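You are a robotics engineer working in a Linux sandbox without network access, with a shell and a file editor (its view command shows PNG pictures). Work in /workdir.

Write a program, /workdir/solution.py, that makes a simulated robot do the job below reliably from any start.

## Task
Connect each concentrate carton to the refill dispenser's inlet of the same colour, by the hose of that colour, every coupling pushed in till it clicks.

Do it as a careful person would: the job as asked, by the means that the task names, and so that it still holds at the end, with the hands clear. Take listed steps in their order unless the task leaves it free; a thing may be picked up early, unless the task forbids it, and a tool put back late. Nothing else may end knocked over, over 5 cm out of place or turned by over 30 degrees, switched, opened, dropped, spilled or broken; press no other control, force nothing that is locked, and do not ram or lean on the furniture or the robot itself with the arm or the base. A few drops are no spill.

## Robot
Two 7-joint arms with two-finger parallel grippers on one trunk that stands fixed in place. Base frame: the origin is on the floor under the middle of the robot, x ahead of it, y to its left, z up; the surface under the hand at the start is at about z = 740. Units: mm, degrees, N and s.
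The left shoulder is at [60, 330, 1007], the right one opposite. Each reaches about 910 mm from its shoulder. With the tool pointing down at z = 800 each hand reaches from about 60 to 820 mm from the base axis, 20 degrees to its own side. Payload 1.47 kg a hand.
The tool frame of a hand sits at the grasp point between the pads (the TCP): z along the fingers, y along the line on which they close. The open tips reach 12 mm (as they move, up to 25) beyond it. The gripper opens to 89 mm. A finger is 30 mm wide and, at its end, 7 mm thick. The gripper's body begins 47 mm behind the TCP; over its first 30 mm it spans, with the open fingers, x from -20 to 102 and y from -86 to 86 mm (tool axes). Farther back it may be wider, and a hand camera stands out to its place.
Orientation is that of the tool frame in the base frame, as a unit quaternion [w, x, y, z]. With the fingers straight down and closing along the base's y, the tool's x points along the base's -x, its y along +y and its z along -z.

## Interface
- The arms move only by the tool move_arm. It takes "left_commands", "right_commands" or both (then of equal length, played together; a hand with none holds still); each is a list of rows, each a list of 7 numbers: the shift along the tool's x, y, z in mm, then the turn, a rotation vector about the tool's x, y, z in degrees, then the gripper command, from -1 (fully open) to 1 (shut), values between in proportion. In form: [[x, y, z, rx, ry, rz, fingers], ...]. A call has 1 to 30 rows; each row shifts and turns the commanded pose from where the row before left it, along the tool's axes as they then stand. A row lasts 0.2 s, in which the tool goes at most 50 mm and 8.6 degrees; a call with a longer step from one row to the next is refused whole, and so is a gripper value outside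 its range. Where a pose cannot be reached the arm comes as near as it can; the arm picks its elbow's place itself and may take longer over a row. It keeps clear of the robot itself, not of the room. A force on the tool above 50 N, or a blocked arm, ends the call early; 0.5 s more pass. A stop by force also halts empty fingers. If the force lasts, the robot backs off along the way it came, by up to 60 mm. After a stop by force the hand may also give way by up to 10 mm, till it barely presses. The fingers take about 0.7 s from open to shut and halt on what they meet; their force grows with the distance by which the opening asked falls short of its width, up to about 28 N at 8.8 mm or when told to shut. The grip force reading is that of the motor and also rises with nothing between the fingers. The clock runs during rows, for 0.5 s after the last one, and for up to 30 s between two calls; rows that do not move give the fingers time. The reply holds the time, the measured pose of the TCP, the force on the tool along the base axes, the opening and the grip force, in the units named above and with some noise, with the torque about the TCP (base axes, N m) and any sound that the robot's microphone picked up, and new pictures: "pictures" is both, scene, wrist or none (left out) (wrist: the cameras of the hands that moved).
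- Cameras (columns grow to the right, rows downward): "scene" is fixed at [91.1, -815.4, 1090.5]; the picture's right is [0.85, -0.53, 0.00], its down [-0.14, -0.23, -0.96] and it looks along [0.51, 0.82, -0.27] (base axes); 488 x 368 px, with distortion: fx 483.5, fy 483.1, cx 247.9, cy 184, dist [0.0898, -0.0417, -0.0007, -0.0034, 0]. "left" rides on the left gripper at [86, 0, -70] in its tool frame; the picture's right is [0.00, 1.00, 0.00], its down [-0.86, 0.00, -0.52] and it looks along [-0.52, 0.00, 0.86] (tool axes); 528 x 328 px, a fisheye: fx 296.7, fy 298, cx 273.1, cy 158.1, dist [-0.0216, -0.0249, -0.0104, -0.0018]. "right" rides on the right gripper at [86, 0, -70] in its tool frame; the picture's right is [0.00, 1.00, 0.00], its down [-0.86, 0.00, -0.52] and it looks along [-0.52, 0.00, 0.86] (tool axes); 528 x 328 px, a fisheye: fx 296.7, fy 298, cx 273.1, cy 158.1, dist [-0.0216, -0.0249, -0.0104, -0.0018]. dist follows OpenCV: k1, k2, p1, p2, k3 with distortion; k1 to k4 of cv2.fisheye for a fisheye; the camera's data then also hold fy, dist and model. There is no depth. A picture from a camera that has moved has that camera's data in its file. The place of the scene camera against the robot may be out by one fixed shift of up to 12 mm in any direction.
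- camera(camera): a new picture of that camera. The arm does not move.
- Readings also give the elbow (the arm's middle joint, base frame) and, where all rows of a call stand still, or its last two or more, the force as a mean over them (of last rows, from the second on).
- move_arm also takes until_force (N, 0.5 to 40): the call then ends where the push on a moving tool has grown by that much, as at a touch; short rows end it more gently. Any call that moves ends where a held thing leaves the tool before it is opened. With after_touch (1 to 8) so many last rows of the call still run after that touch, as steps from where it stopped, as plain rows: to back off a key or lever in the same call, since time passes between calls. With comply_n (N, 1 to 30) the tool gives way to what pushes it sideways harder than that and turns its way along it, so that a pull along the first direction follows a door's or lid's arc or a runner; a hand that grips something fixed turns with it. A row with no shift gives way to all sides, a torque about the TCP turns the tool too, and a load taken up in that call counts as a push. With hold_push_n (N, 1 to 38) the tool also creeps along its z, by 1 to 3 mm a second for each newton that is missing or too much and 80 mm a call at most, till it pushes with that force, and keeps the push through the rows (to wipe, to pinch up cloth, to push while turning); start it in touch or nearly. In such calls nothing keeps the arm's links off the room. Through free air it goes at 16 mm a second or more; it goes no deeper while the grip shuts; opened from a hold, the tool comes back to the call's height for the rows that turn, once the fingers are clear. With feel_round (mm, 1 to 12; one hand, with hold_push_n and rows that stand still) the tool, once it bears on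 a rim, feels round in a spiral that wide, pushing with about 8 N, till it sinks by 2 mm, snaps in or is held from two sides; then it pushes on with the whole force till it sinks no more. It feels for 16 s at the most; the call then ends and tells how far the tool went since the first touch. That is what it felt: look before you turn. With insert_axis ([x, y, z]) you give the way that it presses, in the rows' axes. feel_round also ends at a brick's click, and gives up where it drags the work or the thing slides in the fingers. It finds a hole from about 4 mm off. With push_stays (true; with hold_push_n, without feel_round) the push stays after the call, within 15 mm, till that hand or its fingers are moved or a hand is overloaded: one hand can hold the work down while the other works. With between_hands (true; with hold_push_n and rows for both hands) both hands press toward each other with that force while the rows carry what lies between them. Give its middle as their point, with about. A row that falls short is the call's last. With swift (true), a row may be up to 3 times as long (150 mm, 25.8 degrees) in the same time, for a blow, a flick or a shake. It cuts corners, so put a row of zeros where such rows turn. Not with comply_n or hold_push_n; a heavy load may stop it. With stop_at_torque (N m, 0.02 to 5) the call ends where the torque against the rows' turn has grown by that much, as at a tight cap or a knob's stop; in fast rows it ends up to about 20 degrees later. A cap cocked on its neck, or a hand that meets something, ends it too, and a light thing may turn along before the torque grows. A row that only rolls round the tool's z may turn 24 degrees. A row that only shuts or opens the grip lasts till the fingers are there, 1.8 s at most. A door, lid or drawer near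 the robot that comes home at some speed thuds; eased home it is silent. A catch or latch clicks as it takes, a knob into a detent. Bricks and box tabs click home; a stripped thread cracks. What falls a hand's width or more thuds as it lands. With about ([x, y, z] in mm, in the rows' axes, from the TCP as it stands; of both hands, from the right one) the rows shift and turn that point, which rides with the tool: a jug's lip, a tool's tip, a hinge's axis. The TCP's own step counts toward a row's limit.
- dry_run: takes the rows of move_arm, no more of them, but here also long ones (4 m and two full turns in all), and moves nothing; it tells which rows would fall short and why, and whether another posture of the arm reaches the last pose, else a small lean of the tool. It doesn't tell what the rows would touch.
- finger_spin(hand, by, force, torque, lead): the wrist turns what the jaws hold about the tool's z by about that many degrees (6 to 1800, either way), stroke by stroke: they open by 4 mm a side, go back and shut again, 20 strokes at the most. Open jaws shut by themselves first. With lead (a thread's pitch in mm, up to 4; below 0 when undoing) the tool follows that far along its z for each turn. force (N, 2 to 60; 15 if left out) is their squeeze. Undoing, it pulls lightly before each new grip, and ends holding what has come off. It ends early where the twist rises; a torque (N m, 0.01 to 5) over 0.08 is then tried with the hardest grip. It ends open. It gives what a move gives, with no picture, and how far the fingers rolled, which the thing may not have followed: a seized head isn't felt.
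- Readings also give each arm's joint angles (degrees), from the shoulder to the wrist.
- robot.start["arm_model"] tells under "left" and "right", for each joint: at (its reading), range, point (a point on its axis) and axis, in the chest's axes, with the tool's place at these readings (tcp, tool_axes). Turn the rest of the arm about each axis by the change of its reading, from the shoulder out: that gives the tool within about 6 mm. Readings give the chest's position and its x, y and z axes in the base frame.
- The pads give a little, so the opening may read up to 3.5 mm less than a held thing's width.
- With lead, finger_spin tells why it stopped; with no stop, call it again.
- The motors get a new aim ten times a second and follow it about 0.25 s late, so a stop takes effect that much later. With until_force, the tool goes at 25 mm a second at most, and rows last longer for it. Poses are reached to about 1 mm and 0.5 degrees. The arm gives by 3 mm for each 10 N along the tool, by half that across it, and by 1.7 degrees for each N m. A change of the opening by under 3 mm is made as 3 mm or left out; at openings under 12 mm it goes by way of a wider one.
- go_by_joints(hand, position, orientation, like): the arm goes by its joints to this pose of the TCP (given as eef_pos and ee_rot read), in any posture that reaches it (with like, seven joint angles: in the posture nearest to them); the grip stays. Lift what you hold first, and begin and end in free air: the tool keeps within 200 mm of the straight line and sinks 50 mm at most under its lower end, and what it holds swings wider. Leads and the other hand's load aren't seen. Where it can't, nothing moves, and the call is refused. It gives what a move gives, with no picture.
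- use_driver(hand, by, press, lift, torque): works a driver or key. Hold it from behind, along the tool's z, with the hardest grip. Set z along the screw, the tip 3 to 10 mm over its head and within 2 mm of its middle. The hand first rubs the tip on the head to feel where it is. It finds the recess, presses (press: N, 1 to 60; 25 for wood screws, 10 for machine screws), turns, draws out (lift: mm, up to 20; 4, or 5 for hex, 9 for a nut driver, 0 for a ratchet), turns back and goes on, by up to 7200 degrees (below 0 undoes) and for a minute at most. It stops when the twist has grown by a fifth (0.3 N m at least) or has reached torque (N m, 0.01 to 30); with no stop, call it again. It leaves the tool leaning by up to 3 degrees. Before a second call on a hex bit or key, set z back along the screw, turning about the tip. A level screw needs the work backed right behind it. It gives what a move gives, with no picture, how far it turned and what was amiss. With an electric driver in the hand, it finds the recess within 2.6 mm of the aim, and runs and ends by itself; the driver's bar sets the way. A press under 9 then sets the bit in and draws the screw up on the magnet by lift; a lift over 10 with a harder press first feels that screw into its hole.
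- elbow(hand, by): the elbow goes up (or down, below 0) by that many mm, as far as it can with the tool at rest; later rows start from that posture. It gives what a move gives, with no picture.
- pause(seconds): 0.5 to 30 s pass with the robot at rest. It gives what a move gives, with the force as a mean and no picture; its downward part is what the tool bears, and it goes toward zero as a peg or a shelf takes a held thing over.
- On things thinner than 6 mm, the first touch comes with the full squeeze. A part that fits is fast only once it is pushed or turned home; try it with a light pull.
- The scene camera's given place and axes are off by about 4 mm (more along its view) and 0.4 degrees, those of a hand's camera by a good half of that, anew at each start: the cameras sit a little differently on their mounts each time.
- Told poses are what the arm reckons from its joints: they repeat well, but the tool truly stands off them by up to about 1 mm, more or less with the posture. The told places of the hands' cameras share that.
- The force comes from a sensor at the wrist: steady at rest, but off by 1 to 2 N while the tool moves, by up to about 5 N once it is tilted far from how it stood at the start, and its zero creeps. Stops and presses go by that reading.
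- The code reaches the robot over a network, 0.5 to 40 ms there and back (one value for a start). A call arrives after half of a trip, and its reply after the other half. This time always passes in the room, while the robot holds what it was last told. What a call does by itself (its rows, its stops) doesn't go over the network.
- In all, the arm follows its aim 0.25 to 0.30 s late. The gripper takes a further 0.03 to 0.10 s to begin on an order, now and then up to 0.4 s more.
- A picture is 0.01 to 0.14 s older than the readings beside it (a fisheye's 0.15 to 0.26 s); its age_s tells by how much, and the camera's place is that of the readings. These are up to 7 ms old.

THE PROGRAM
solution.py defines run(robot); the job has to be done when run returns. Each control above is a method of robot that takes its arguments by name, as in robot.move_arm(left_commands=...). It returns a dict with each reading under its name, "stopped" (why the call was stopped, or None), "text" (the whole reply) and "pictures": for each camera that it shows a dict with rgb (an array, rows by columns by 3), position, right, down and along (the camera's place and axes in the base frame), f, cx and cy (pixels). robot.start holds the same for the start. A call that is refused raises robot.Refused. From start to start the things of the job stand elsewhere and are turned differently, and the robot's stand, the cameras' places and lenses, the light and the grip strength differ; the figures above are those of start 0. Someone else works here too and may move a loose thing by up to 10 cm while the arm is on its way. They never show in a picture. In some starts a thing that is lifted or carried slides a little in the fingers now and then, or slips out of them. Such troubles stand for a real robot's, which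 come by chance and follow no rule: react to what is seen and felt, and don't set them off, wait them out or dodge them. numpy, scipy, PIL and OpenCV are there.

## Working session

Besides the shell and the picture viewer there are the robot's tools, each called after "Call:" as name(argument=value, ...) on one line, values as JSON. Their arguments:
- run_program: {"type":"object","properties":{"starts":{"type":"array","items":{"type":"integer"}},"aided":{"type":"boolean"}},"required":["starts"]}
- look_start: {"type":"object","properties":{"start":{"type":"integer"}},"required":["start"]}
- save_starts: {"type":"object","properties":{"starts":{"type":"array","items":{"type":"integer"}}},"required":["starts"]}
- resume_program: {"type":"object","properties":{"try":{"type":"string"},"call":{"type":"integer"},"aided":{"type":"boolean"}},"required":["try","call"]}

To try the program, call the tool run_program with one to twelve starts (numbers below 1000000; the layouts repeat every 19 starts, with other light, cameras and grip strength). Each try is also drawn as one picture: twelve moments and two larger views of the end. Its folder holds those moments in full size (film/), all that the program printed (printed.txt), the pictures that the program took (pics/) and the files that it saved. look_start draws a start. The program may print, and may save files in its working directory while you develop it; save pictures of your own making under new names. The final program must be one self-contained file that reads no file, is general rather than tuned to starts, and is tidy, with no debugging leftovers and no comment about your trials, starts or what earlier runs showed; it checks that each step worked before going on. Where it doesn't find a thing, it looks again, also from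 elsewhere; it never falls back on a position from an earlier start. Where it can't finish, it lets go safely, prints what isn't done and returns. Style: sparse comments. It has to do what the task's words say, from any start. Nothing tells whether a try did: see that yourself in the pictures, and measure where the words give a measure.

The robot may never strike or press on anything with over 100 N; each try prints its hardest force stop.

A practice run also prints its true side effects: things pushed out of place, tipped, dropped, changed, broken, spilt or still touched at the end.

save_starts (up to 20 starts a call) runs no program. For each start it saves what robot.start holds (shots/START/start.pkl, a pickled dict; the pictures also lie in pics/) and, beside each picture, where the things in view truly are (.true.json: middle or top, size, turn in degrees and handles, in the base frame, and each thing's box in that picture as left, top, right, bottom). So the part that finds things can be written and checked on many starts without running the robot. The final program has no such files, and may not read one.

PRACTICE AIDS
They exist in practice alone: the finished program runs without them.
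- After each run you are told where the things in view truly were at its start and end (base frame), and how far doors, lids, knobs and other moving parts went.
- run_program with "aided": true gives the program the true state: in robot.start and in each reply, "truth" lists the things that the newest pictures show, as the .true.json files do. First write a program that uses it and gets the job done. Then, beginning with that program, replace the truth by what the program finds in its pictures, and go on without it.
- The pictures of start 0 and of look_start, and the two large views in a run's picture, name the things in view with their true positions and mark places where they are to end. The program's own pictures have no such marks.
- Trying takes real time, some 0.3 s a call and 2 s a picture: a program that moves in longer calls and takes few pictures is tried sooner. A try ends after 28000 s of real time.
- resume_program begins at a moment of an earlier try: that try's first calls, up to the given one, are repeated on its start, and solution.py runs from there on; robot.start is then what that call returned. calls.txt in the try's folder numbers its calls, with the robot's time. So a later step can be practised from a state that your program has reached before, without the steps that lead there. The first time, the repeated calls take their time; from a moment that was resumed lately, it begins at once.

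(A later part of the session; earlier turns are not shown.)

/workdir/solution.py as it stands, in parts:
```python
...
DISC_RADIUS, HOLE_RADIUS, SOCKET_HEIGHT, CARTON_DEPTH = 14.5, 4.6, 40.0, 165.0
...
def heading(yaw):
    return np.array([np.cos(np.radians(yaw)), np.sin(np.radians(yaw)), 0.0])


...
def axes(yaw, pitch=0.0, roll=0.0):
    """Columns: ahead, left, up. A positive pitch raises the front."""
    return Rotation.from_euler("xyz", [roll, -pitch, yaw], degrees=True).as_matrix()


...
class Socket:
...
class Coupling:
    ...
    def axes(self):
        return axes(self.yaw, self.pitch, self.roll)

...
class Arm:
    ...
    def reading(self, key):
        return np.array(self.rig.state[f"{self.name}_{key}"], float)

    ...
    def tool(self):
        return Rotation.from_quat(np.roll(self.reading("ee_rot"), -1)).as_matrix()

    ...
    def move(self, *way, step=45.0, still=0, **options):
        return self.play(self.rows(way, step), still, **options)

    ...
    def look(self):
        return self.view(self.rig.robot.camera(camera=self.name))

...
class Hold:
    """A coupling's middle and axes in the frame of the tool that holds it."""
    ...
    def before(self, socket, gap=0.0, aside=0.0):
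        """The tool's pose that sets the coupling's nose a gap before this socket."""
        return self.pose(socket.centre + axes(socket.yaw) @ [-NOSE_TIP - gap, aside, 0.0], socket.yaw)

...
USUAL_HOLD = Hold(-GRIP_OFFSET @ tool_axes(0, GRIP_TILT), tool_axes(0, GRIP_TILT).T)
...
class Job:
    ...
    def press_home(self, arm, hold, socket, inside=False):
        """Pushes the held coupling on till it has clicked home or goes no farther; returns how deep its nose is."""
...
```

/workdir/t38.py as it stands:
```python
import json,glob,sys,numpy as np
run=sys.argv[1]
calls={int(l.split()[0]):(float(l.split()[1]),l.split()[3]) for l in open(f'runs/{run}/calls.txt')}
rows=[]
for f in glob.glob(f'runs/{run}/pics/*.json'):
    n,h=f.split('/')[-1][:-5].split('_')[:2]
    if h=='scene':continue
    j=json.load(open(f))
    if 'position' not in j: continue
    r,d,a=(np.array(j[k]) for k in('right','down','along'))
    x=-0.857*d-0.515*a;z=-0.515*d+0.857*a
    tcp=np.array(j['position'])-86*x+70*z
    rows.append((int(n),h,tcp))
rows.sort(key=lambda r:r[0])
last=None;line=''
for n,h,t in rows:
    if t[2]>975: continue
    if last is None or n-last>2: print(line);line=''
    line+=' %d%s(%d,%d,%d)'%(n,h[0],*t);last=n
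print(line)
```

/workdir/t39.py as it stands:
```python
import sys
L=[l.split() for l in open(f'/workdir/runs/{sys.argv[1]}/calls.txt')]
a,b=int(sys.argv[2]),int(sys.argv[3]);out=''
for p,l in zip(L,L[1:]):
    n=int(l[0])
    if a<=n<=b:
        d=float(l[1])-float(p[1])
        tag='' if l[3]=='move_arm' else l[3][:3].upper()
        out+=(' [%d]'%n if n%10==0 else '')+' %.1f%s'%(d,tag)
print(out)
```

```bash
cd /workdir && python3 t38.py 040_start205 | cut -c1-260; ls runs/040_start205/film; cat mont.py | head -30
```

```text
 3r(410,-270,955) 5r(409,-91,955)
 9l(409,270,956) 10l(408,90,955)
 24r(442,-230,906) 25r(455,-181,880) 27r(398,-251,881) 28r(415,-207,870)
 61l(468,157,910) 62l(440,197,885) 64l(457,110,885) 65l(435,151,876)
 94l(496,199,885) 95l(449,154,856) 96l(496,108,886) 98l(507,58,904) 100l(498,107,880) 101l(477,19,880) 102l(472,66,870)
 118l(501,155,800)
 160l(415,255,908) 161l(370,276,853) 162l(427,207,852) 163l(388,232,842)
 191l(484,382,885) 192l(436,337,856) 194l(485,291,886)
 203l(496,383,884) 205l(448,338,856) 206l(496,293,884) 208l(454,290,906) 209l(434,335,881) 210l(433,245,882) 211l(418,290,871)
 226l(502,339,800)
 347r(399,-289,905) 348r(408,-241,850) 349r(356,-315,850) 350r(370,-269,839)
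 377r(462,-132,909) 378r(435,-89,883) 379r(449,-178,883) 380r(426,-136,873)
 405l(485,414,905) 406l(472,462,879) 407l(458,374,880) 408l(450,420,870)
 436l(466,236,907) 437l(468,285,882) 438l(426,205,881) 439l(434,252,872)
 456l(464,236,907) 457l(468,284,882) 458l(425,206,882) 459l(433,253,872)
 485l(479,335,904) 486l(450,374,880) 487l(468,287,879) 488l(444,326,870)
 512l(497,121,887) 513l(448,76,856) 514l(495,31,885) 516l(483,-17,907) 517l(488,32,882) 518l(444,-45,882) 519l(453,0,871)
 530l(501,76,800)
 569r(497,39,886) 570r(449,-4,856) 571r(497,-50,886) 573r(457,-182,907) 574r(435,-136,881) 575r(436,-226,882) 576r(421,-182,872)
 590r(502,-4,800)
 667r(497,-118,887) 668r(449,-164,857) 669r(498,-210,886) 671r(451,-267,905) 673r(473,-223,879) 674r(403,-278,880) 675r(429,-239,869)
 689r(504,-165,801)
 727r(488,-212,887) 728r(440,-257,857) 729r(488,-303,885)
 738r(499,-210,886) 739r(449,-252,857) 740r(495,-300,886) 742r(477,-64,905) 743r(441,-31,881) 744r(475,-113,880) 745r(445,-77,871)
 770r(472,-65,905) 771r(436,-31,881) 772r(472,-114,880) 773r(440,-79,871)
 800r(514,-202,906) 801r(505,-154,883) 802r(484,-242,882) 803r(481,-194,873)
 817r(515,-203,908) 818r(506,-154,882) 819r(485,-241,882) 820r(481,-194,872)
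 869r(466,-210,909) 870r(470,-161,883) 871r(426,-239,883) 872r(435,-194,874)
 933r(502,-207,886) 934r(450,-248,857) 935r(493,-298,886) 937r(499,-196,911) 938r(492,-148,886) 939r(468,-234,886) 940r(465,-187,876)
 954r(502,-253,801)
 1221r(501,-209,886) 1222r(450,-248,858) 1223r(493,-299,886) 1224r(319,-167,930) 1225r(298,-257,900) 1227r(318,-348,931) 1229r(547,-192,887) 1230r(487,-223,857) 1231r(523,-280,886)
 1245r(546,-192,886) 1246r(488,-224,858) 1247r(523,-280,885) 1248r(318,-160,931) 1249r(299,-250,901) 1250r(318,-339,930) 1252r(476,-231,930) 1254r(476,-231,930) 1255r(476,-232,929) 1257r(476,-232,929) 1258r(477,-234,927) 1260r(477,-234,927)
 1272r(470,-61,906) 1273r(431,-29,882) 1274r(473,-110,882) 1275r(438,-76,871)
 1300r(580,-194,886) 1301r(515,-192,857) 1302r(517,-259,886) 1303r(319,-173,930) 1304r(299,-262,900) 1305r(320,-353,930) 1307r(523,-218,885) 1308r(488,-273,857) 1309r(546,-305,886)
 1321r(497,-40,886) 1322r(449,-87,857) 1323r(497,-131,886) 1325r(462,-102,908) 1326r(433,-64,883) 1327r(452,-150,884) 1328r(428,-110,873)
 1343r(504,-84,799)
 1390l(495,0,885) 1391l(448,-43,857) 1392l(496,-88,886) 1394l(456,369,906) 1395l(424,405,881) 1396l(450,321,881) 1397l(422,358,871)
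 1415l(503,-42,800)
 1462l(496,288,886) 1463l(448,244,856) 1464l(496,199,886) 1466l(388,295,913) 1467l(339,288,859) 1468l(426,263,858) 1469l(378,260,849)
 1480l(496,245,800)
 1525l(496,80,885) 1526l(448,34,857) 1527l(496,-10,885) 1529l(428,268,904) 1530l(413,314,851) 1531l(404,225,850) 1532l(394,272,840)
 1545l(501,36,799)
 1594l(497,383,886) 1595l(448,339,856) 1596l(497,293,885) 1598l(425,269,908) 1599l(377,279,853) 1600l(450,227,854) 1601l(405,241,843)
 1611l(496,339,799)
 1701r(523,-218,886) 1702r(488,-274,857) 1703r(546,-306,886) 1704r(319,-159,930) 1705r(300,-248,901) 1706r(320,-339,930) 1708r(579,-194,886) 1709r(513,-192,857) 1710r(515,-257,885)
 1742r(494,-241,947) 1744r(494,-241,947) 1745r(494,-241,946) 1747r(494,-241,946) 1748r(495,-242,944) 1750r(495,-242,944) 1751r(371,-192,935) 1753r(371,-192,935) 1754r(371,-192,935) 1756r(371,-192,935) 1757r(320,-351,931) 1759r(530,-191,886) 1760r(471,-221,857)
 1800r(530,-190,887) 1801r(471,-222,857) 1802r(506,-279,886)
 1809r(499,-202,906) 1811r(498,-202,906) 1812r(494,-202,896) 1814r(494,-202,896) 1815r(491,-266,877) 1816r(320,-161,931) 1817r(300,-251,900) 1818r(320,-341,931) 1820r(499,-255,886) 1821r(499,-322,857) 1822r(564,-319,886)
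 1862r(500,-256,886) 1863r(498,-322,856) 1864r(564,-319,886) 1865r(320,-162,931) 1866r(300,-252,900) 1867r(320,-342,930) 1869r(517,-194,886) 1870r(460,-224,857) 1871r(494,-280,886)
 1903r(517,-193,886) 1904r(461,-225,858) 1905r(495,-280,886) 1906r(320,-159,930) 1907r(301,-250,901) 1908r(320,-340,930) 1910r(483,-261,886) 1911r(481,-327,857) 1912r(547,-324,886)
 1945r(483,-261,886) 1946r(481,-326,856) 1947r(503,-326,864) 1949r(503,-327,865) 1950r(320,-167,930) 1951r(300,-257,901) 1952r(320,-347,930) 1954r(415,-209,887) 1955r(379,-265,856) 1956r(438,-296,886)
 1969r(415,-210,887) 1970r(379,-267,857) 1971r(438,-297,886) 1972r(320,-149,930) 1973r(300,-240,900) 1974r(319,-329,930) 1976r(424,-245,886) 1977r(422,-310,857) 1978r(488,-308,886)
 1990r(424,-246,886) 1991r(423,-310,857) 1992r(488,-309,886) 1993r(320,-150,930) 1994r(300,-241,901) 1995r(320,-331,930) 1997r(410,-231,886) 1998r(391,-294,857) 1999r(455,-309,887)
 2012r(410,-230,886) 2013r(390,-294,857) 2014r(455,-309,886) 2015r(320,-154,931) 2016r(300,-244,900) 2017r(320,-336,930) 2019r(372,-251,930) 2021r(372,-251,930) 2022r(372,-251,929) 2024r(372,-251,929) 2025r(383,-247,917) 2027r(383,-247,918)
 2034r(379,-244,946) 2036r(379,-244,946) 2037r(379,-244,946) 2039r(379,-244,946) 2040r(379,-244,946) 2042r(379,-244,946)
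 2049r(399,-230,971) 2051r(399,-230,971) 2052r(399,-230,970) 2054r(399,-230,970) 2055r(399,-231,969) 2057r(399,-231,969) 2058r(358,-197,949) 2060r(358,-197,950) 2061r(358,-197,950) 2063r(358,-197,950) 2064r(320,-343,930) 2066r(383,-229,931) 2068r(383,-229,931)
 2081r(388,-226,949) 2083r(388,-226,949) 2084r(388,-225,947) 2086r(388,-226,947) 2087r(388,-233,938) 2089r(388,-233,938)
 2099r(453,-193,887) 2100r(388,-185,857) 2101r(386,-252,885) 2102r(321,-169,931) 2103r(300,-259,901) 2104r(320,-350,930) 2106r(426,-195,887) 2107r(377,-239,857) 2108r(426,-285,886)
 2120r(426,-195,886) 2121r(377,-239,857) 2122r(426,-285,886) 2123r(320,-149,930) 2124r(299,-239,901) 2125r(319,-330,930) 2127r(438,-181,886) 2128r(373,-180,856) 2129r(375,-245,887)
 2140r(541,-181,891) 2141r(474,-184,864) 2142r(482,-249,893)
 2153r(499,-301,896) 2154r(451,-345,866) 2155r(499,-391,896) 2156r(321,-256,930) 2157r(299,-346,902) 2158r(320,-436,929)
 2217r(500,-301,896) 2218r(451,-345,867) 2219r(498,-391,895) 2220r(321,-255,930) 2221r(300,-346,901) 2222r(320,-436,931) 2224r(352,-358,888) 2225r(352,-358,888) 2227r(352,-358,888) 2228r(356,-361,888) 2230r(356,-361,888)
 2244r(475,-358,907) 2245r(486,-310,883) 2246r(431,-381,881) 2247r(446,-337,872)
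 2260r(474,-358,909) 2261r(485,-310,884) 2262r(431,-380,883) 2263r(446,-337,874)
00_0s.png
01_87s.png
02_191s.png
03_377s.png
04_712s.png
05_983s.png
06_1500s.png
07_2047s.png
08_2657s.png
09_3102s.png
10_3634s.png
11_4175s.png
import pickle,sys,cv2,numpy as np
def load(s): return pickle.load(open(f'shots/{s}/start.pkl','rb'))
if __name__=='__main__':
    for g in range(0,19,4):
        rows=[]
        for s in range(g,min(g+4,19)):
            d=load(s)
            ims=[]
            for c in ('scene','right','left'):
                im=d['pictures'][c]['rgb'] if 'pictures' in d else d[c]['rgb']
                ims.append(cv2.resize(im,(int(im.shape[1]*328/im.shape[0]),328)))
            r=np.hstack(ims).copy(); cv2.putText(r,str(s),(5,20),0,0.7,(255,255,0),2); rows.append(r)
        W=max(r.shape[1] for r in rows)
        cv2.imwrite(f'v/m{g}.png',np.vstack([np.pad(r,((0,0),(0,W-r.shape[1]),(0,0))) for r in rows])[...,::-1])
    d=load(0)
    for c in ('scene','right','left'):
        im=d['pictures'][c]['rgb'] if 'pictures' in d else d[c]['rgb']
        cv2.imwrite(f'v/s0_{c}.png',cv2.resize(im,None,fx=3,fy=3,interpolation=cv2.INTER_CUBIC)[...,::-1])
```

```bash
cd /workdir && cat > t47.py <<'E'
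import sys,cv2,glob,numpy as np
run=sys.argv[1]; ims=[]
for n in sys.argv[2:]:
    fs=sorted(glob.glob(f'runs/{run}/pics/{int(n):03d}_*.png'))
    fs=[f for f in fs if 'scene' not in f]
    im=cv2.imread(fs[-1]); im=np.uint8(255*(im/255.)**0.7); cv2.putText(im,n,(5,20),0,0.7,(0,255,255),2); ims.append(im)
while len(ims)%3: ims.append(ims[0]*0)
cv2.imwrite('v/a.png',np.vstack([np.hstack(ims[i:i+3]) for i in range(0,len(ims),3)]))
E
python3 t47.py 040_start205 728 739 934 937 940 954 1222 1225 1230; python3 t39.py 040_start205 880 1230; ls runs/040_start205/pics | grep -E '^(9[3-9]|1[012][0-9])[0-9]_' | grep png | tr '\n' ' '
```

```text
 [880] 0.9 2.6 3.1 0.9 2.5 0.9 1.1 1.2 1.1 0.0CAM [890] 1.2 1.2 1.1 1.1 1.1 1.2 1.1 1.1 1.2 1.1 [900] 1.1 1.1 1.2 1.1 1.1 1.2 1.1 1.1 1.1 1.2 [910] 1.1 1.1 1.1 1.2 1.1 1.1 1.1 1.2 1.1 1.1 [920] 1.2 1.1 1.1 1.1 1.2 1.1 1.1 1.2 1.1 1.1 [930] 2.2 1.3 1.1 1.2 1.3 1.1 1.1 1.2 1.1 1.1 [940] 1.1 1.2 1.1 1.1 1.2 1.1 1.1 1.1 1.2 1.1 [950] 1.1 1.2 1.1 1.1 1.1 1.2 1.1 1.1 1.1 1.2 [960] 1.1 1.1 1.2 1.1 1.1 1.1 1.2 1.1 1.1 1.1 [970] 1.2 1.1 1.1 1.2 1.1 1.1 1.8 1.4 1.3 1.1 [980] 1.3 1.2 1.1 1.1 1.1 1.2 1.1 1.1 1.2 1.1 [990] 1.1 1.1 1.2 1.1 1.1 1.1 1.2 1.1 1.1 1.1 [1000] 1.2 1.1 1.1 1.2 1.1 1.1 1.1 1.2 1.1 1.1 [1010] 1.2 1.1 1.1 1.1 1.2 1.1 1.1 1.2 1.1 1.1 [1020] 1.1 1.2 1.1 1.7 1.4 1.3 1.3 1.1 1.2 1.1 [1030] 1.1 1.2 1.1 1.1 1.1 1.2 1.1 1.1 1.1 1.2 [1040] 1.1 1.1 1.2 1.1 1.1 1.1 1.2 1.1 1.1 1.2 [1050] 1.1 1.1 1.1 1.2 1.1 1.1 1.1 1.2 1.1 1.1 [1060] 1.1 1.2 1.1 1.1 1.2 1.1 1.1 1.1 1.2 1.7 [1070] 1.4 1.3 1.3 1.1 1.2 1.1 1.1 1.1 1.2 1.1 [1080] 1.1 1.1 1.2 1.1 1.1 1.2 1.1 1.1 1.1 1.2 [1090] 1.1 1.1 1.2 1.1 1.1 1.1 1.2 1.1 1.1 1.1 [1100] 1.2 1.1 1.1 1.2 1.1 1.1 1.1 1.2 1.1 1.1 [1110] 1.1 1.2 1.1 1.1 1.2 2.1 1.3 1.4 1.1 1.3 [1120] 1.6 1.4 1.3 1.3 3.9 1.7 1.0 1.5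 2.9 2.3 [1130] 2.4 2.3 2.4 3.6DRY 3.6 2.4 2.8 1.3 1.5 2.5 [1140] 1.4 1.3 4.9 1.8 0.9 2.3 2.9 2.3 2.4 2.3 [1150] 2.4 5.1DRY 1.5 1.9 2.0 2.0 2.7 2.2 2.2 2.4 [1160] 2.7 2.0 2.0 2.1 1.1 0.8 1.5 1.3GO_ 2.9 2.3 [1170] 2.5 2.2 3.3 12.9GO_ 0.0DRY 1.7 2.0 2.0 2.0 2.8 [1180] 2.2 2.2 2.1 0.7 1.4 0.0CAM 0.8 1.3 0.0CAM 0.8 [1190] 1.3 0.0CAM 2.0 1.1 2.4 7.4GO_ 3.1 2.3 2.4 2.3 [1200] 3.2 5.3DRY 3.1 1.9 2.0 2.2 2.0 1.5 3.7 2.9 [1210] 1.2 1.3 0.9 2.7 2.4 0.7 1.9 2.7 1.4 5.1 [1220] 1.5 1.0 2.9 3.1 3.0 2.5 2.2 2.5 5.3DRY 2.7 [1230] 1.9
1196_left.png 1196_right.png 1197_left.png 1197_right.png 1198_left.png 1198_right.png 1199_left.png 1199_right.png 1214_left.png 1214_right.png 1215_left.png 1215_right.png 1216_left.png 1216_right.png 1217_left.png 1217_right.png 1221_right.png 1222_right.png 1223_right.png 1224_right.png 1225_right.png 1227_right.png 1229_right.png 1230_right.png 1231_right.png 1237_left.png 1237_right.png 1238_left.png 1238_right.png 1239_left.png 1239_right.png 1240_left.png 1240_right.png 1245_right.png 1246_right.png 1247_right.png 1248_right.png 1249_right.png 1250_right.png 1252_right.png 1254_right.png 1255_right.png 1257_right.png 1258_right.png 1260_right.png 1265_left.png 1265_right.png 1266_left.png 1266_right.png 1267_left.png 1267_right.png 1268_left.png 1268_right.png 1272_right.png 1273_right.png 1274_right.png 1275_right.png 1293_left.png 1293_right.png 1294_left.png 1294_right.png 1295_left.png 1295_right.png 1296_left.png 1296_right.png 933_right.png 934_right.png 935_right.png 937_right.png 938_right.png 939_right.png 940_right.png 954_right.png 
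```

View /workdir/v/a.png

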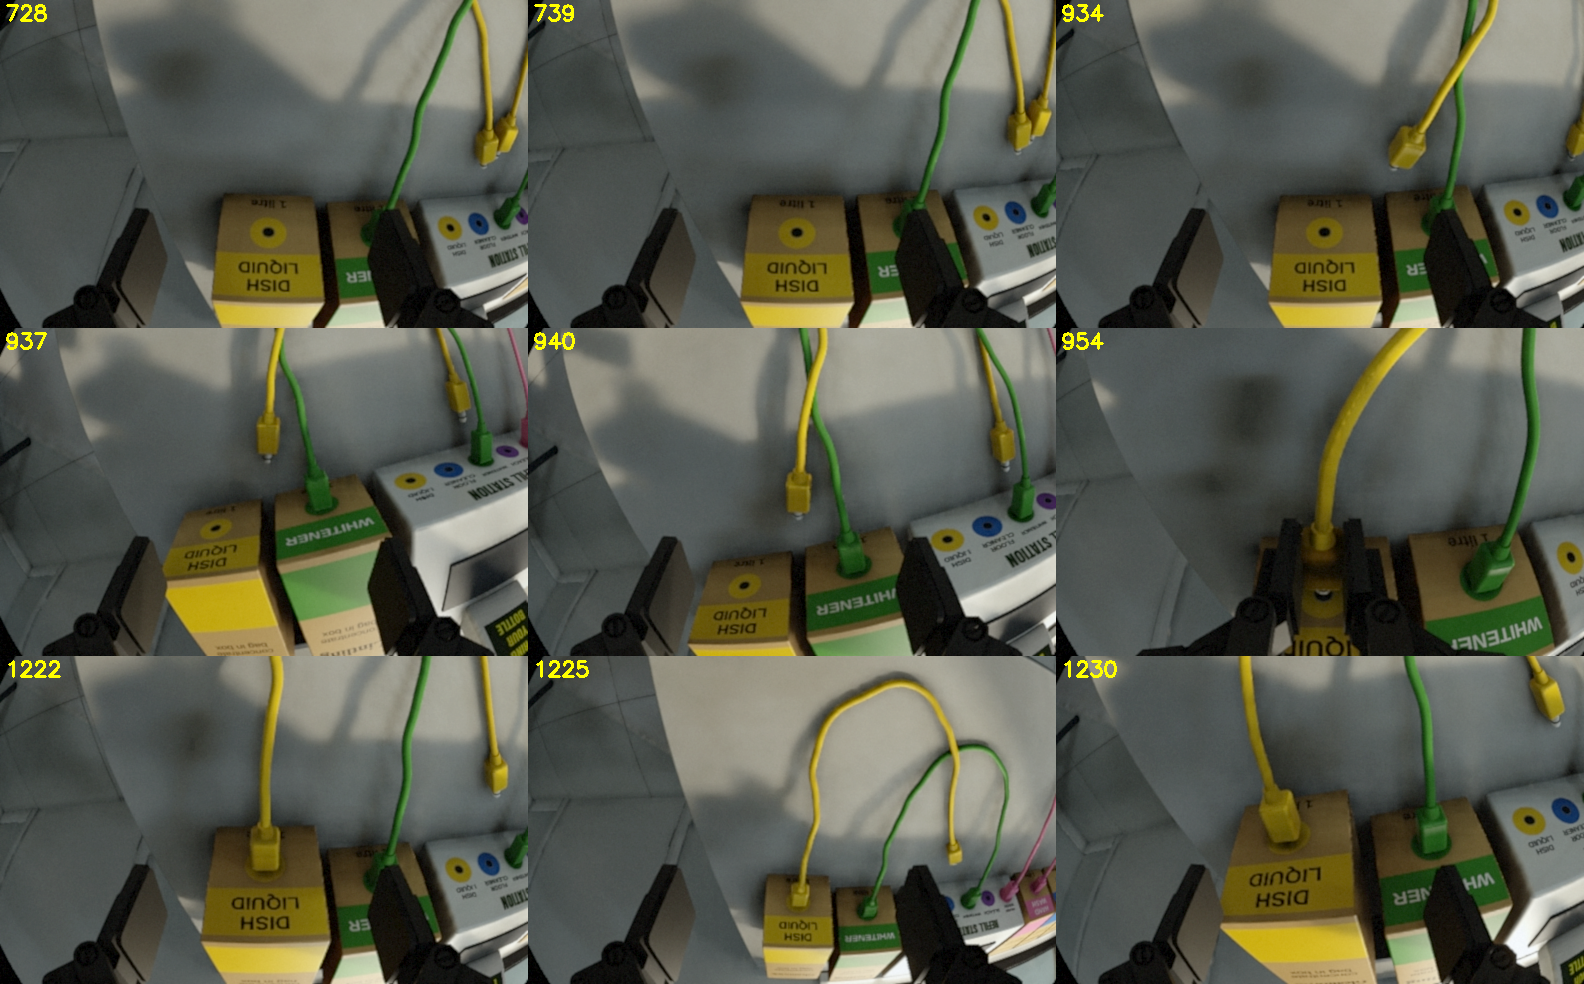

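```bash
cd /workdir && cat ex/harness.py; ls ex; grep -n -B1 -A22 'def press_home' src/f_job.py; cat ed.py
```

```text
# ---- development harness ----
import pickle, time, traceback
LOG, NOTES, SCENES = [], [], []
class Spy:
    def __init__(s, robot):
        s._r = robot; s.start = robot.start; s.Refused = robot.Refused; LOG.append(('start', {}, robot.start))
    def __getattr__(s, name):
        f = getattr(s._r, name)
        def g(**kw):
            r = f(**kw); q = dict(r)
            if q.get('pictures'):
                q['pictures'] = {h: dict(p, rgb=cv2.imencode('.jpg', np.asarray(p['rgb']), [1, 97, cv2.IMWRITE_JPEG_SAMPLING_FACTOR, cv2.IMWRITE_JPEG_SAMPLING_FACTOR_444])[1]) for h, p in q['pictures'].items()}
            LOG.append((name, kw, q)); return r
        return g
_run = run
def run(robot):
    t = time.process_time()
    try:
        _run(Spy(robot))
    except Exception:
        print(traceback.format_exc()[-900:])
    finally:
        pickle.dump(LOG, open('log.pkl', 'wb')); pickle.dump(SCENES, open('scenes.pkl', 'wb'))
        open('notes.txt', 'w').write('\n'.join(NOTES) + '\ncpu %.0f calls %d\n' % (time.process_time() - t, len(LOG)))
def note(*a):
    with np.printoptions(precision=1, suppress=True, linewidth=300):
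        NOTES.append(' '.join(str(x) for x in a).replace('np.float64', '').replace('array', ''))
def keep(scene):
    X, Y = np.meshgrid(np.arange(scene.face + 15, scene.face - 330, -1.6), np.mean(scene.row_span) + np.arange(430, -390, -1.6), indexing='ij')
    P = np.stack([X, Y, X * 0 + 748], -1); best = np.full(X.shape, 1e9); im = np.zeros(X.shape + (3,))
    for v in scene.views:
        uv = v.project(P); d = np.linalg.norm(P - v.origin - [90, 0, 0], axis=-1) + 1e6 * (sample(v.clear, uv) < .99)
        m = d < best; im[m] = sample(v.rgb, uv)[m]; best = np.minimum(best, d)
    SCENES.append(dict(call=len(LOG), im=(255 * (im / 255) ** .75).astype(np.uint8), corner=(X[0, 0], Y[0, 0]), sockets=[dict(vars(s), centre=s.centre.copy()) for s in scene.sockets],
                       ends=[dict(vars(e), socket=scene.sockets.index(e.socket) if e.socket else None) for e in scene.ends]))
def describe(layout, plan):
    N = [c[:2] + str(k) for c in COLOURS for k in (1, 2)]
    ends, spots, seats, counts = (p[0] for p in schedule(layout, plan[None]))
    return '%.1f ' % plan_costs(layout, plan[None])[0] + ' '.join('%s%s%d' % (N[e], '~' if p >= 0 else '>', layout.park_ys[p] if p >= 0 else layout.sockets[s]) for e, p, s, c in zip(ends, spots, seats, counts) if c) \
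        + ' | ' + ' '.join(N[a] + '/' + N[b] for a, b in np.argwhere(layout.over) if layout.movable[b] or layout.movable[b ^ 1]) + ' | ' + ' '.join('%s:%.1f' % (n, h) for n, h in zip(N, layout.hindrances) if h > .3)
TEST_GENTLE = False
base.py
collect.py
e1.py
e2.py
e3.py
e4.py
e5.py
e6.py
harness.py
inject.py
old_job.py
post.py
post2.py
sol_022.py
src_015
src_018
src_022b
util.py
362-
363:    def press_home(self, arm, hold, socket, inside=False):
364-        """Pushes the held coupling on till it has clicked home or goes no farther; returns how deep its nose is."""
365-        at_face, tool = hold.before(socket)
366-        inward, rest, touch = socket.inward, arm.force, None
367-        most_push = MOST_PUSH if hold.firm else START_PUSH
368-        most = 0  # dev
369-        for _ in range(36):
370-            force = arm.force - rest
371-            push, depth = -force @ inward, (arm.position - at_face) @ inward
372-            if touch is None and push > 3:
373-                touch = depth
374-            inside = inside or self.rig.clicked or touch is not None and (depth > 4.0 or depth - touch > 2.5)
375-            deepest, hardest = (19.0, HOME_PUSH) if self.rig.clicked else (16.0, MOST_PUSH if inside else MISS_PUSH)
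376-            if depth > deepest or push > min(hardest, most_push):
377-                note("   heard snap" if self.rig.clicked else "   no click:", "push %.0f touch %.1f depth %.1f" % (most, touch or 0, depth), force)  # dev
378-                break
379-            most = push  # dev
380-            give = 0.1 * (force + push * inward) * inside
381-            arm.steer((2.5 if touch is None else 1.8 if push < 25 else 1.1) * inward + give, tool, hold.nose)
382-        for _ in range(6 if inside else 0):
383-            force = arm.force - rest
384-            if np.linalg.norm(force) > 3:
385-                arm.steer(0.2 * force, tool, hold.nose)
A, B, C, D, E, F = ('/workdir/src/%s.py' % n for n in ('a_core', 'b_vision', 'c_plan', 'd_motion', 'e_scene', 'f_job'))
def sub(path, old, new):
    s = open(path).read(); assert s.count(old) == 1, (path, s.count(old), old); open(path, 'w').write(s.replace(old, new))
```

```bash
cd /workdir && python3 t39.py 040_start205 850 892; cat runs/040_start205/pics/954_right.json; python3 t47.py 040_start205 1246 1301 1308 1702 1760 1801 1821 1911 1955 1998 2100 2154
```

```text
 [850] 2.7 1.3 1.6 2.5 1.3 1.4 4.9 1.5 1.0 2.5 [860] 1.3GO_ 2.9 2.3 2.4 2.3 2.4 4.3DRY 1.7 1.9 2.0 [870] 2.0 1.4 2.0 1.9 2.0 2.0 1.5 3.7 3.4 1.3 [880] 0.9 2.6 3.1 0.9 2.5 0.9 1.1 1.2 1.1 0.0CAM [890] 1.2 1.2 1.1
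{"position": [404.4, -246.2, 852.3], "right": [0.0781, 0.9969, -0.0001], "down": [0.729, -0.057, 0.6821], "along": [0.68, -0.0534, -0.7312], "f": 296.7, "cx": 273.1, "cy": 158.1, "fy": 298.0, "dist": [-0.0216, -0.0249, -0.0104, -0.0018], "model": "fisheye", "age_s": 0.247}
```

View /workdir/v/a.png

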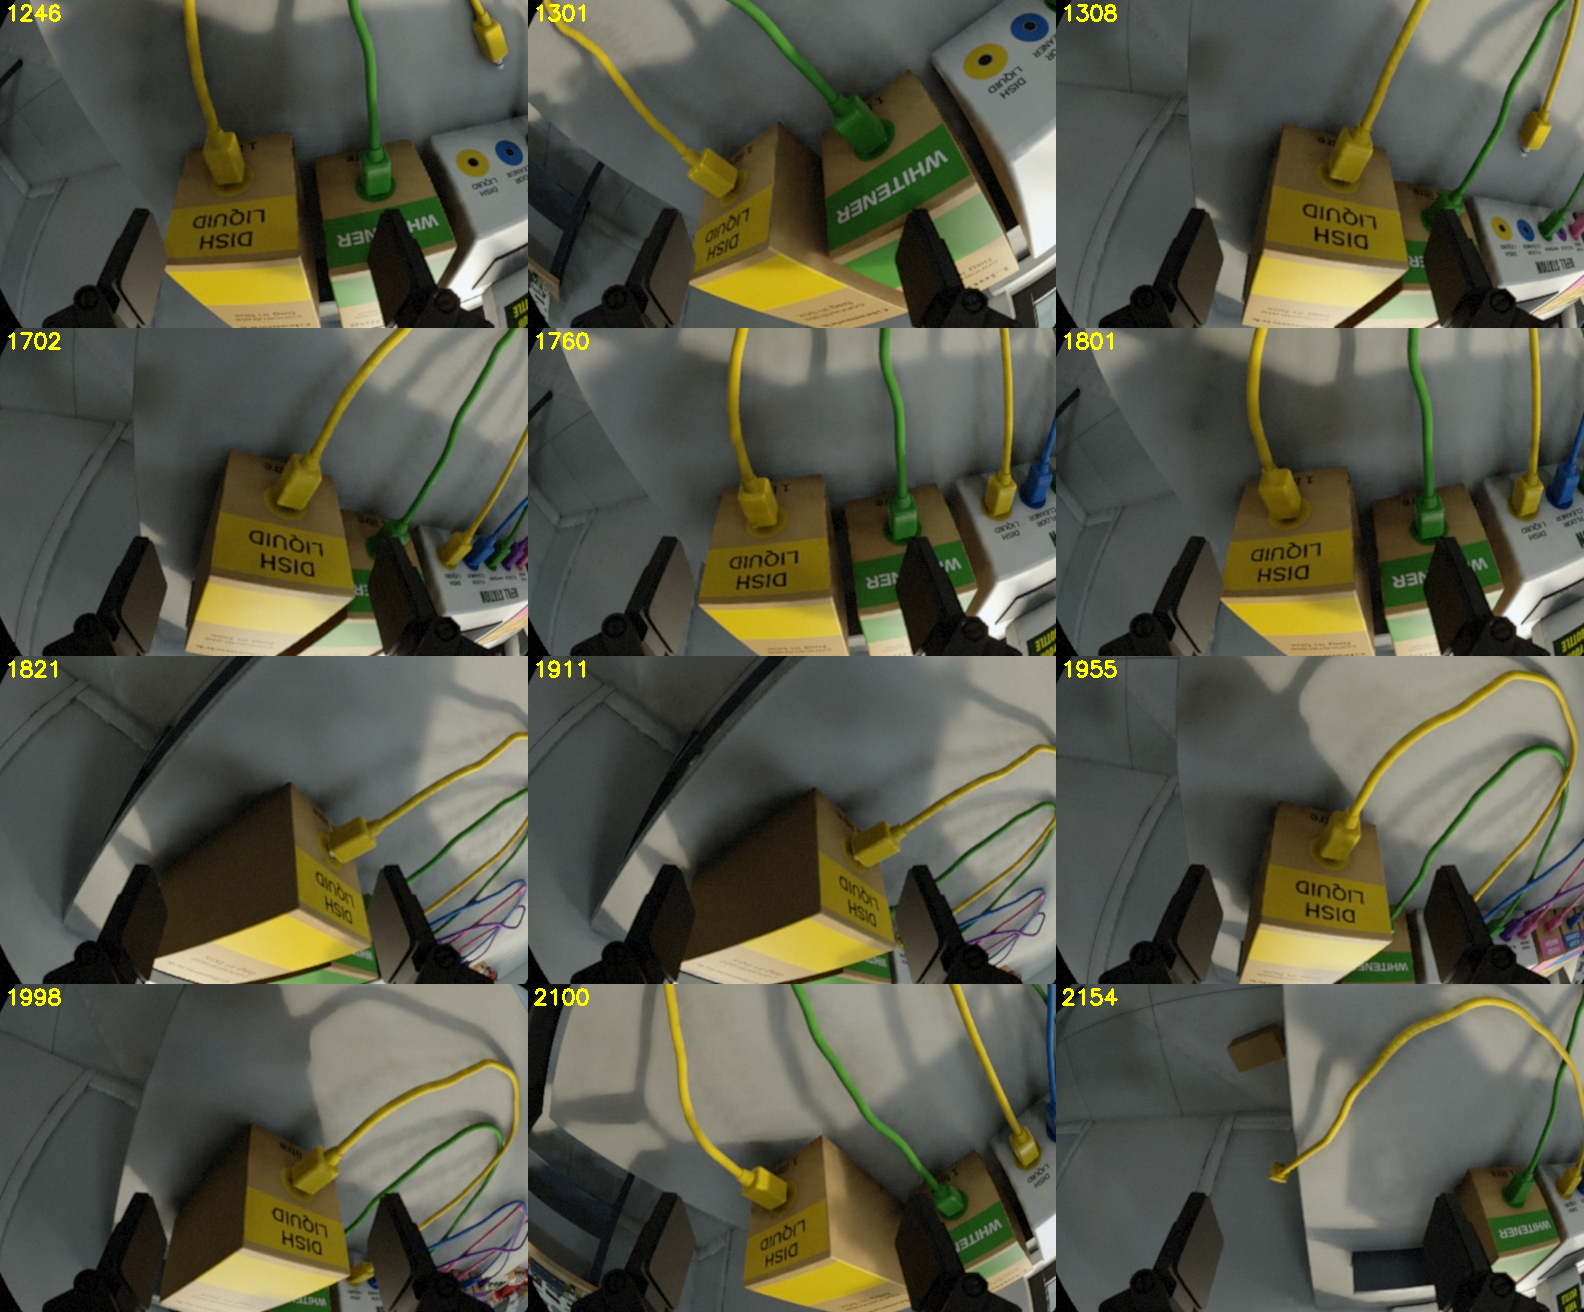

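```bash
cd /workdir && cp solution.py solution_038.py && cp -r src src_038 && cat > ex/p1.py <<'E'

def probe(robot):
    job = Job(robot); arm = job.rig.arms[0]; arm.opening = 0.0
    job.rig.state = robot.move_arm(right_commands=[[0,0,0,0,0,0,1]]*3)
    yaw = USUAL_HOLD.yaw(arm.tool)
    hold = Hold(USUAL_HOLD.centre, arm.tool.T @ axes(yaw))
    socket = Socket('yellow', arm.position + arm.tool @ hold.nose + 7 * heading(yaw), yaw)
    np.set_printoptions(precision=1, suppress=True, linewidth=200)
    print(socket, arm.width, arm.reading('joint angles'))
    old = arm.steer
    def steer(by, tool, pivot):
        old(by, tool, pivot)
        print(by, '->', arm.position, 'F', arm.force, 'T', arm.reading('wrist_torque').round(2).tolist(), 'rot', Rotation.from_matrix(tool.T @ arm.tool).as_rotvec(True), 'w', arm.width, job.rig.state['stopped'], job.rig.state.get('heard'))
    arm.steer = steer
    print(job.press_home(arm, hold, socket))
    print(job.rig.state['text'])
    arm.look()
def run(robot):
    probe(robot)
E
cat solution_038.py ex/p1.py > solution.py
```

```text
(no output)
```

Call:
resume_program(try="040_start205", call=889)

```text
start 205: the program ran to its end; ended at 1849 s after 41 calls; force stops 0; side effects: yellow hose a is still touched; picture: runs/041_start205/film.png
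truly, at the start (base frame, mm): purple hose middle [329.0, 139.0, 774.0]; purple hose coupling middle [421.0, 245.0, 751.0], turned -41.0 degrees; purple hose coupling middle [463.0, 155.0, 752.0], turned 8.0 degrees; blue hose middle [347.0, 406.0, 744.0]; blue hose coupling middle [488.0, 414.0, 749.0], turned -103.0 degrees; blue hose coupling middle [469.0, 336.0, 749.0], turned -103.0 degrees; pink hose middle [365.0, 60.0, 744.0]; pink hose coupling middle [508.0, 58.0, 749.0], turned -105.0 degrees; pink hose coupling middle [482.0, -16.0, 749.0], turned -106.0 degrees; green hose middle [311.0, -177.0, 744.0]; green hose coupling middle [397.0, -288.0, 749.0], turned -126.0 degrees; green hose coupling middle [442.0, -229.0, 749.0], turned -129.0 degrees; yellow hose middle [357.0, -117.0, 748.0]; yellow hose coupling middle [477.0, -55.0, 749.0], turned -49.0 degrees; yellow hose coupling middle [462.0, -37.0, 749.0], turned -69.0 degrees; refill dispenser middle [633.0, -5.0, 875.0], turned -90.0 degrees
truly, at the end (base frame, mm): purple hose middle [299.0, 283.0, 748.0]; purple hose coupling middle [433.0, 305.0, 752.0], turned 110.0 degrees; purple hose coupling middle [423.0, 280.0, 750.0], turned 75.0 degrees; blue hose middle [323.0, 359.0, 744.0]; blue hose coupling middle [448.0, 416.0, 749.0], turned -79.0 degrees; blue hose coupling middle [459.0, 369.0, 749.0], turned -73.0 degrees; pink hose middle [406.0, 119.0, 759.0]; pink hose coupling middle [539.0, 155.0, 780.0], turned -90.0 degrees; pink hose coupling middle [539.0, 75.0, 780.0], turned -90.0 degrees; green hose middle [407.0, -93.0, 759.0]; green hose coupling middle [539.0, -165.0, 780.0], turned -90.0 degrees; green hose coupling middle [539.0, -5.0, 780.0], turned -89.0 degrees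; yellow hose middle [409.0, -151.0, 753.0]; yellow hose coupling middle [535.0, -266.0, 780.0], turned -94.0 degrees; yellow hose coupling middle [527.0, -5.0, 749.0], turned -52.0 degrees; dish liquid carton middle [634.0, -267.0, 790.0], turned -90.0 degrees
 0.5  0.2 -0.7] w 18.0 None None
[ 1.1 -0.6  0.5] -> [ 522.1 -264.9  799.3] F [-38.4  -1.2   4.9] T [-0.07, 0.75, 0.15] rot [ 0.5 -0.  -0.7] w 18.0 None None
[ 1.1 -0.5  0.5] -> [ 522.2 -264.8  799.4] F [-37.6   0.5   3.4] T [-0.04, 0.76, 0.12] rot [ 0.5  0.1 -0.7] w 18.0 None None
[ 1.1 -0.4  0.4] -> [ 522.5 -264.8  799.4] F [-38.7   0.8   4.6] T [-0.02, 0.73, 0.11] rot [ 0.5 -0.  -0.7] w 18.0 None None
[ 1.1 -0.4  0.5] -> [ 522.6 -264.8  799.4] F [-38.6   1.4   4.4] T [-0.01, 0.7, 0.1] rot [ 0.5  0.1 -0.7] w 18.0 None None
[ 1.1 -0.3  0.5] -> [ 523.3 -265.   799.5] F [-38.8   1.7   4.6] T [-0.01, 0.72, 0.1] rot [ 0.4  0.2 -0.7] w 18.0 None None
[ 1.1 -0.3  0.5] -> [ 523.6 -264.9  799.4] F [-38.    1.8   3.1] T [0.03, 0.78, 0.11] rot [ 0.5 -0.  -0.7] w 18.0 None None
[ 1.1 -0.2  0.3] -> [ 524.2 -264.9  799.3] F [-38.7   3.3   3.7] T [0.05, 0.72, 0.12] rot [ 0.5 -0.  -0.9] w 18.0 None None
[-7.7  0.6  0.8] -> [ 524.3 -264.9  799.3] F [-27.    0.9  -8.3] T [0.02, 0.91, 0.13] rot [ 0.5 -0.3 -0.7] w 18.0 None None
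[-5.4  0.1 -1.6] -> [ 524.2 -265.1  799.8] F [-16.9   0.9  -9.6] T [-0.04, 0.75, 0.17] rot [ 0.4 -0.7 -0.7] w 18.0 None None
[-3.4  0.1 -1.8] -> [ 524.2 -265.1  800. ] F [-12.3  -0.2  -8.6] T [-0.05, 0.6, 0.18] rot [ 0.  -0.8 -0.6] w 18.0 None None
[-2.4 -0.1 -1.6] -> [ 524.2 -265.2  800.3] F [-9.8  0.3 -7.3] T [0.01, 0.43, 0.05] rot [-0.1 -0.7 -0.7] w 18.0 None None
[-2.   0.  -1.4] -> [ 524.3 -264.9  801.1] F [-7.5 -0.1 -6.9] T [0.03, 0.36, 0.02] rot [ 0.2 -0.  -0.6] w 18.0 None None
[-1.5 -0.1 -1.3] -> [ 524.3 -265.   800.6] F [-5.2  0.7 -6.3] T [0.02, 0.32, 0.05] rot [ 0.1 -0.2 -0.7] w 18.0 None None
16.185811183216355
time: 1848.6
left_eef_pos: [379.6, 419.5, 1030.1]
left_ee_rot: [-0.001, 0.0, 1.0, 0.0]
left_ft_force: [-0.6, -0.2, -0.2]
left_mean force: [-0.73, -0.14, -0.15]
left_wrist_torque: [0.04, -0.1, 0.0]
left_width: 88.8
left_grasp_force: 0.1
left_joint angles: [43.5, -43.5, -43.2, 131.6, -28.2, 84.0, -167.5]
left_elbow: [-40.9, 475.9, 1246.0]
right_eef_pos: [524.3, -265.0, 800.6]
right_ee_rot: [0.106, 0.034, 0.994, -0.007]
right_ft_force: [-5.2, 0.7, -6.3]
right_mean force: [-5.24, 0.66, -6.34]
right_wrist_torque: [0.02, 0.32, 0.05]
right_width: 18.0
right_grasp_force: 28.0
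right_joint angles: [35.3, 12.0, -25.6, 139.4, 5.6, 18.1, -170.4]
right_elbow: [161.0, -287.2, 1283.8]
right joints allow a turn about the tool's z of: [360.0, -10.0]
chest position: [0.0, -0.2, 1007.2]
chest axes: [[1.0, 0.0, 0.0], [0.0, 1.0, 0.0], [0.0, 0.0, 1.0]]
```

```bash
cd /workdir && cp solution_038.py solution.py && head -45 runs/041_start205/printed.txt | cut -c1-150
```

```text
Socket(colour='yellow', centre=array([ 547.8, -256.8,  780.5]), yaw=np.float64(-4.618634891502816), score=0.0, backed=False, shoves=0, filled=False) 1
[ 2.5 -0.2  0. ] -> [ 504.5 -253.9  800.9] F [-0.2  0.4 -0.4] T [0.02, -0.04, -0.02] rot [-0.2  0.1 -0.4] w 18.0 None None
[ 2.5 -0.2  0. ] -> [ 507.  -254.3  801. ] F [-0.3  0.5 -0.4] T [0.03, -0.05, -0.03] rot [-0.2  0.1 -0.4] w 18.0 None None
[ 2.5 -0.2  0. ] -> [ 509.3 -253.7  800.9] F [-0.1  0.4 -0.3] T [0.03, -0.03, -0.04] rot [-0.1 -0.5 -0.4] w 18.0 None None
[ 2.5 -0.2  0. ] -> [ 511.2 -254.1  800.1] F [-1.4  0.3 -1.8] T [0.03, 0.11, -0.03] rot [-0.1  0.3 -0.4] w 18.0 None None
[ 2.5 -0.2  0. ] -> [ 512.5 -254.4  800.2] F [-5.6  1.2 -1.2] T [0.02, 0.13, -0.03] rot [-0.1  0.5 -0.4] w 18.0 None None
[ 1.8 -0.1  0. ] -> [ 513.3 -254.5  799.7] F [-9.   1.2  1. ] T [0.06, 0.1, -0.03] rot [ 0.  -0.1 -0.6] w 18.0 None None
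[ 1.8 -0.1  0.1] -> [ 513.8 -254.4  799.8] F [-11.9   0.4   2. ] T [0.05, 0.12, -0.06] rot [-0.   0.1 -0.5] w 18.0 None None
[ 1.8 -0.2  0.2] -> [ 516.2 -254.9  799.8] F [-9.4  0.3  0.8] T [0.01, 0.11, -0.06] rot [ 0.1 -0.  -0.4] w 18.0 None None
[ 1.8 -0.2  0.1] -> [ 516.3 -254.9  799.9] F [-14.4   0.7   3.8] T [0.02, 0.12, -0.06] rot [ 0.1  0.2 -0.5] w 18.0 None None
[ 1.8 -0.2  0.4] -> [ 516.4 -255.   799.8] F [-16.4   1.1   3.9] T [0.0, 0.15, -0.05] rot [-0.2  0.  -0.4] w 18.0 None None
[ 1.8 -0.2  0.4] -> [ 516.8 -255.4  799.9] F [-19.    1.2   4.4] T [0.03, 0.19, -0.05] rot [-0.1  0.3 -0.4] w 18.0 None None
[ 1.8 -0.2  0.5] -> [ 517.2 -255.9  799.9] F [-21.1   1.    5.4] T [0.02, 0.22, -0.07] rot [-0.1  0.5 -0.4] w 18.0 None None
[ 1.8 -0.2  0.6] -> [ 517.1 -255.9  799.5] F [-24.6   0.8   6.6] T [0.01, 0.31, -0.08] rot [-0.2 -0.1 -0.4] w 18.0 None None
[ 1.8 -0.3  0.7] -> [ 517.2 -255.8  799.6] F [-27.6   1.2   7.3] T [0.02, 0.36, -0.08] rot [-0.2  0.1 -0.4] w 18.0 None None
[ 1.1 -0.2  0.8] -> [ 518.  -257.4  799.5] F [-26.8  -0.7   5.6] T [0.0, 0.37, -0.05] rot [-0.   0.2 -0.3] w 18.0 None None
[ 1.1 -0.4  0.6] -> [ 518.6 -258.3  799.6] F [-27.2  -0.6   4.2] T [-0.02, 0.45, -0.04] rot [ 0.1  0.3 -0.4] w 18.0 None None
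[ 1.1 -0.4  0.5] -> [ 518.6 -258.4  799.5] F [-30.2  -0.5   5.5] T [-0.01, 0.49, -0.07] rot [ 0.3  0.1 -0.4] w 18.0 None None
[ 1.1 -0.4  0.6] -> [ 518.7 -259.4  799.4] F [-30.7  -1.1   4.6] T [-0.03, 0.51, -0.04] rot [ 0.4  0.1 -0.4] w 18.0 None None
[ 1.1 -0.5  0.5] -> [ 519.  -260.1  799.5] F [-31.4  -1.4   5.2] T [-0.02, 0.51, -0.04] rot [ 0.4  0.2 -0.5] w 18.0 None None
[ 1.1 -0.5  0.5] -> [ 519.6 -261.3  799.5] F [-32.1  -1.8   4. ] T [-0.07, 0.59, -0.03] rot [ 0.3  0.3 -0.5] w 18.0 None None
[ 1.1 -0.6  0.4] -> [ 519.6 -261.6  799.4] F [-31.7  -1.6   3.6] T [-0.02, 0.72, 0.03] rot [ 0.2  0.1 -0.6] w 18.0 None None
[ 1.1 -0.5  0.4] -> [ 519.7 -261.8  799.4] F [-34.1  -1.4   4.8] T [-0.05, 0.67, 0.04] rot [ 0.2  0.1 -0.6] w 18.0 None None
[ 1.1 -0.5  0.5] -> [ 520.  -262.7  799.3] F [-34.7  -1.9   3.8] T [-0.04, 0.67, 0.07] rot [ 0.3  0.2 -0.7] w 18.0 None None
[ 1.1 -0.6  0.4] -> [ 520.7 -263.8  799.4] F [-35.5  -2.3   4.1] T [-0.08, 0.75, 0.14] rot [ 0.4 -0.  -0.8] w 18.0 None None
[ 1.1 -0.6  0.4] -> [ 520.9 -264.   799.5] F [-36.5  -2.    3.3] T [-0.09, 0.75, 0.14] rot [ 0.5  0.1 -0.9] w 18.0 None None
[ 1.1 -0.6  0.4] -> [ 521.3 -264.7  799.4] F [-37.7  -1.9   4.5] T [-0.11, 0.74, 0.15] rot [ 0.5  0.2 -0.7] w 18.0 None None
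[ 1.1 -0.6  0.5] -> [ 522.1 -264.9  799.3] F [-38.4  -1.2   4.9] T [-0.07, 0.75, 0.15] rot [ 0.5 -0.  -0.7] w 18.0 None None
[ 1.1 -0.5  0.5] -> [ 522.2 -264.8  799.4] F [-37.6   0.5   3.4] T [-0.04, 0.76, 0.12] rot [ 0.5  0.1 -0.7] w 18.0 None None
[ 1.1 -0.4  0.4] -> [ 522.5 -264.8  799.4] F [-38.7   0.8   4.6] T [-0.02, 0.73, 0.11] rot [ 0.5 -0.  -0.7] w 18.0 None None
[ 1.1 -0.4  0.5] -> [ 522.6 -264.8  799.4] F [-38.6   1.4   4.4] T [-0.01, 0.7, 0.1] rot [ 0.5  0.1 -0.7] w 18.0 None None
[ 1.1 -0.3  0.5] -> [ 523.3 -265.   799.5] F [-38.8   1.7   4.6] T [-0.01, 0.72, 0.1] rot [ 0.4  0.2 -0.7] w 18.0 None None
[ 1.1 -0.3  0.5] -> [ 523.6 -264.9  799.4] F [-38.    1.8   3.1] T [0.03, 0.78, 0.11] rot [ 0.5 -0.  -0.7] w 18.0 None None
[ 1.1 -0.2  0.3] -> [ 524.2 -264.9  799.3] F [-38.7   3.3   3.7] T [0.05, 0.72, 0.12] rot [ 0.5 -0.  -0.9] w 18.0 None None
[-7.7  0.6  0.8] -> [ 524.3 -264.9  799.3] F [-27.    0.9  -8.3] T [0.02, 0.91, 0.13] rot [ 0.5 -0.3 -0.7] w 18.0 None None
[-5.4  0.1 -1.6] -> [ 524.2 -265.1  799.8] F [-16.9   0.9  -9.6] T [-0.04, 0.75, 0.17] rot [ 0.4 -0.7 -0.7] w 18.0 None None
[-3.4  0.1 -1.8] -> [ 524.2 -265.1  800. ] F [-12.3  -0.2  -8.6] T [-0.05, 0.6, 0.18] rot [ 0.  -0.8 -0.6] w 18.0 None None
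[-2.4 -0.1 -1.6] -> [ 524.2 -265.2  800.3] F [-9.8  0.3 -7.3] T [0.01, 0.43, 0.05] rot [-0.1 -0.7 -0.7] w 18.0 None None
[-2.   0.  -1.4] -> [ 524.3 -264.9  801.1] F [-7.5 -0.1 -6.9] T [0.03, 0.36, 0.02] rot [ 0.2 -0.  -0.6] w 18.0 None None
[-1.5 -0.1 -1.3] -> [ 524.3 -265.   800.6] F [-5.2  0.7 -6.3] T [0.02, 0.32, 0.05] rot [ 0.1 -0.2 -0.7] w 18.0 None None
16.185811183216355
time: 1848.6
left_eef_pos: [379.6, 419.5, 1030.1]
left_ee_rot: [-0.001, 0.0, 1.0, 0.0]
left_ft_force: [-0.6, -0.2, -0.2]
```

```bash
cd /workdir && cat > ex/p2.py <<'E'

MODE = 'follow'
def probe(robot):
    job = Job(robot); arm = job.rig.arms[0]; arm.opening = 0.0
    job.rig.state = robot.move_arm(right_commands=[[0,0,0,0,0,0,1]]*3)
    yaw = USUAL_HOLD.yaw(arm.tool)
    hold = Hold(USUAL_HOLD.centre, arm.tool.T @ axes(yaw))
    socket = Socket('yellow', arm.position + arm.tool @ hold.nose + 7 * heading(yaw), yaw)
    np.set_printoptions(precision=1, suppress=True, linewidth=200)
    at_face, tool = hold.before(socket); rest = arm.force; done = 0.0; frame = axes(yaw); last = 0
    for k in range(45):
        force = arm.force - rest
        depth, aside, _ = (arm.position - at_face) @ frame
        inward = heading(yaw + done)
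        push = -force @ inward
        inside = depth > 4
        turn = 0.0
        if MODE == 'follow' and inside:
            turn = np.clip(-np.degrees(aside / CARTON_DEPTH), *sorted((0.0, -yaw))) - done
            done += turn
        if push > 45 or job.rig.clicked: break
        step = 2.5 if push < 3 else 1.8 if push < 25 else 1.1
        if MODE == 'step' and k > 27: step = 3.0
        by = step * inward + 0.1 * (force + push * inward) * inside
        sag = Rotation.from_matrix(arm.tool.T @ axes(done) @ tool).as_rotvec() * [0, 1, 0]
        level = axes(turn) @ arm.tool @ Rotation.from_rotvec(sag).as_matrix()
        arm.move((arm.position + by + (arm.tool - level) @ hold.nose, level), still=2)
        if k > 10: print(k, arm.position, 'F', arm.force, 'Tz', arm.reading('wrist_torque')[2], 'yaw %.1f' % hold.yaw(arm.tool), job.rig.state['stopped'], job.rig.state.get('heard'))
def run(robot):
    probe(robot)
E
cat solution_038.py ex/p2.py > solution.py
```

```text
(no output)
```

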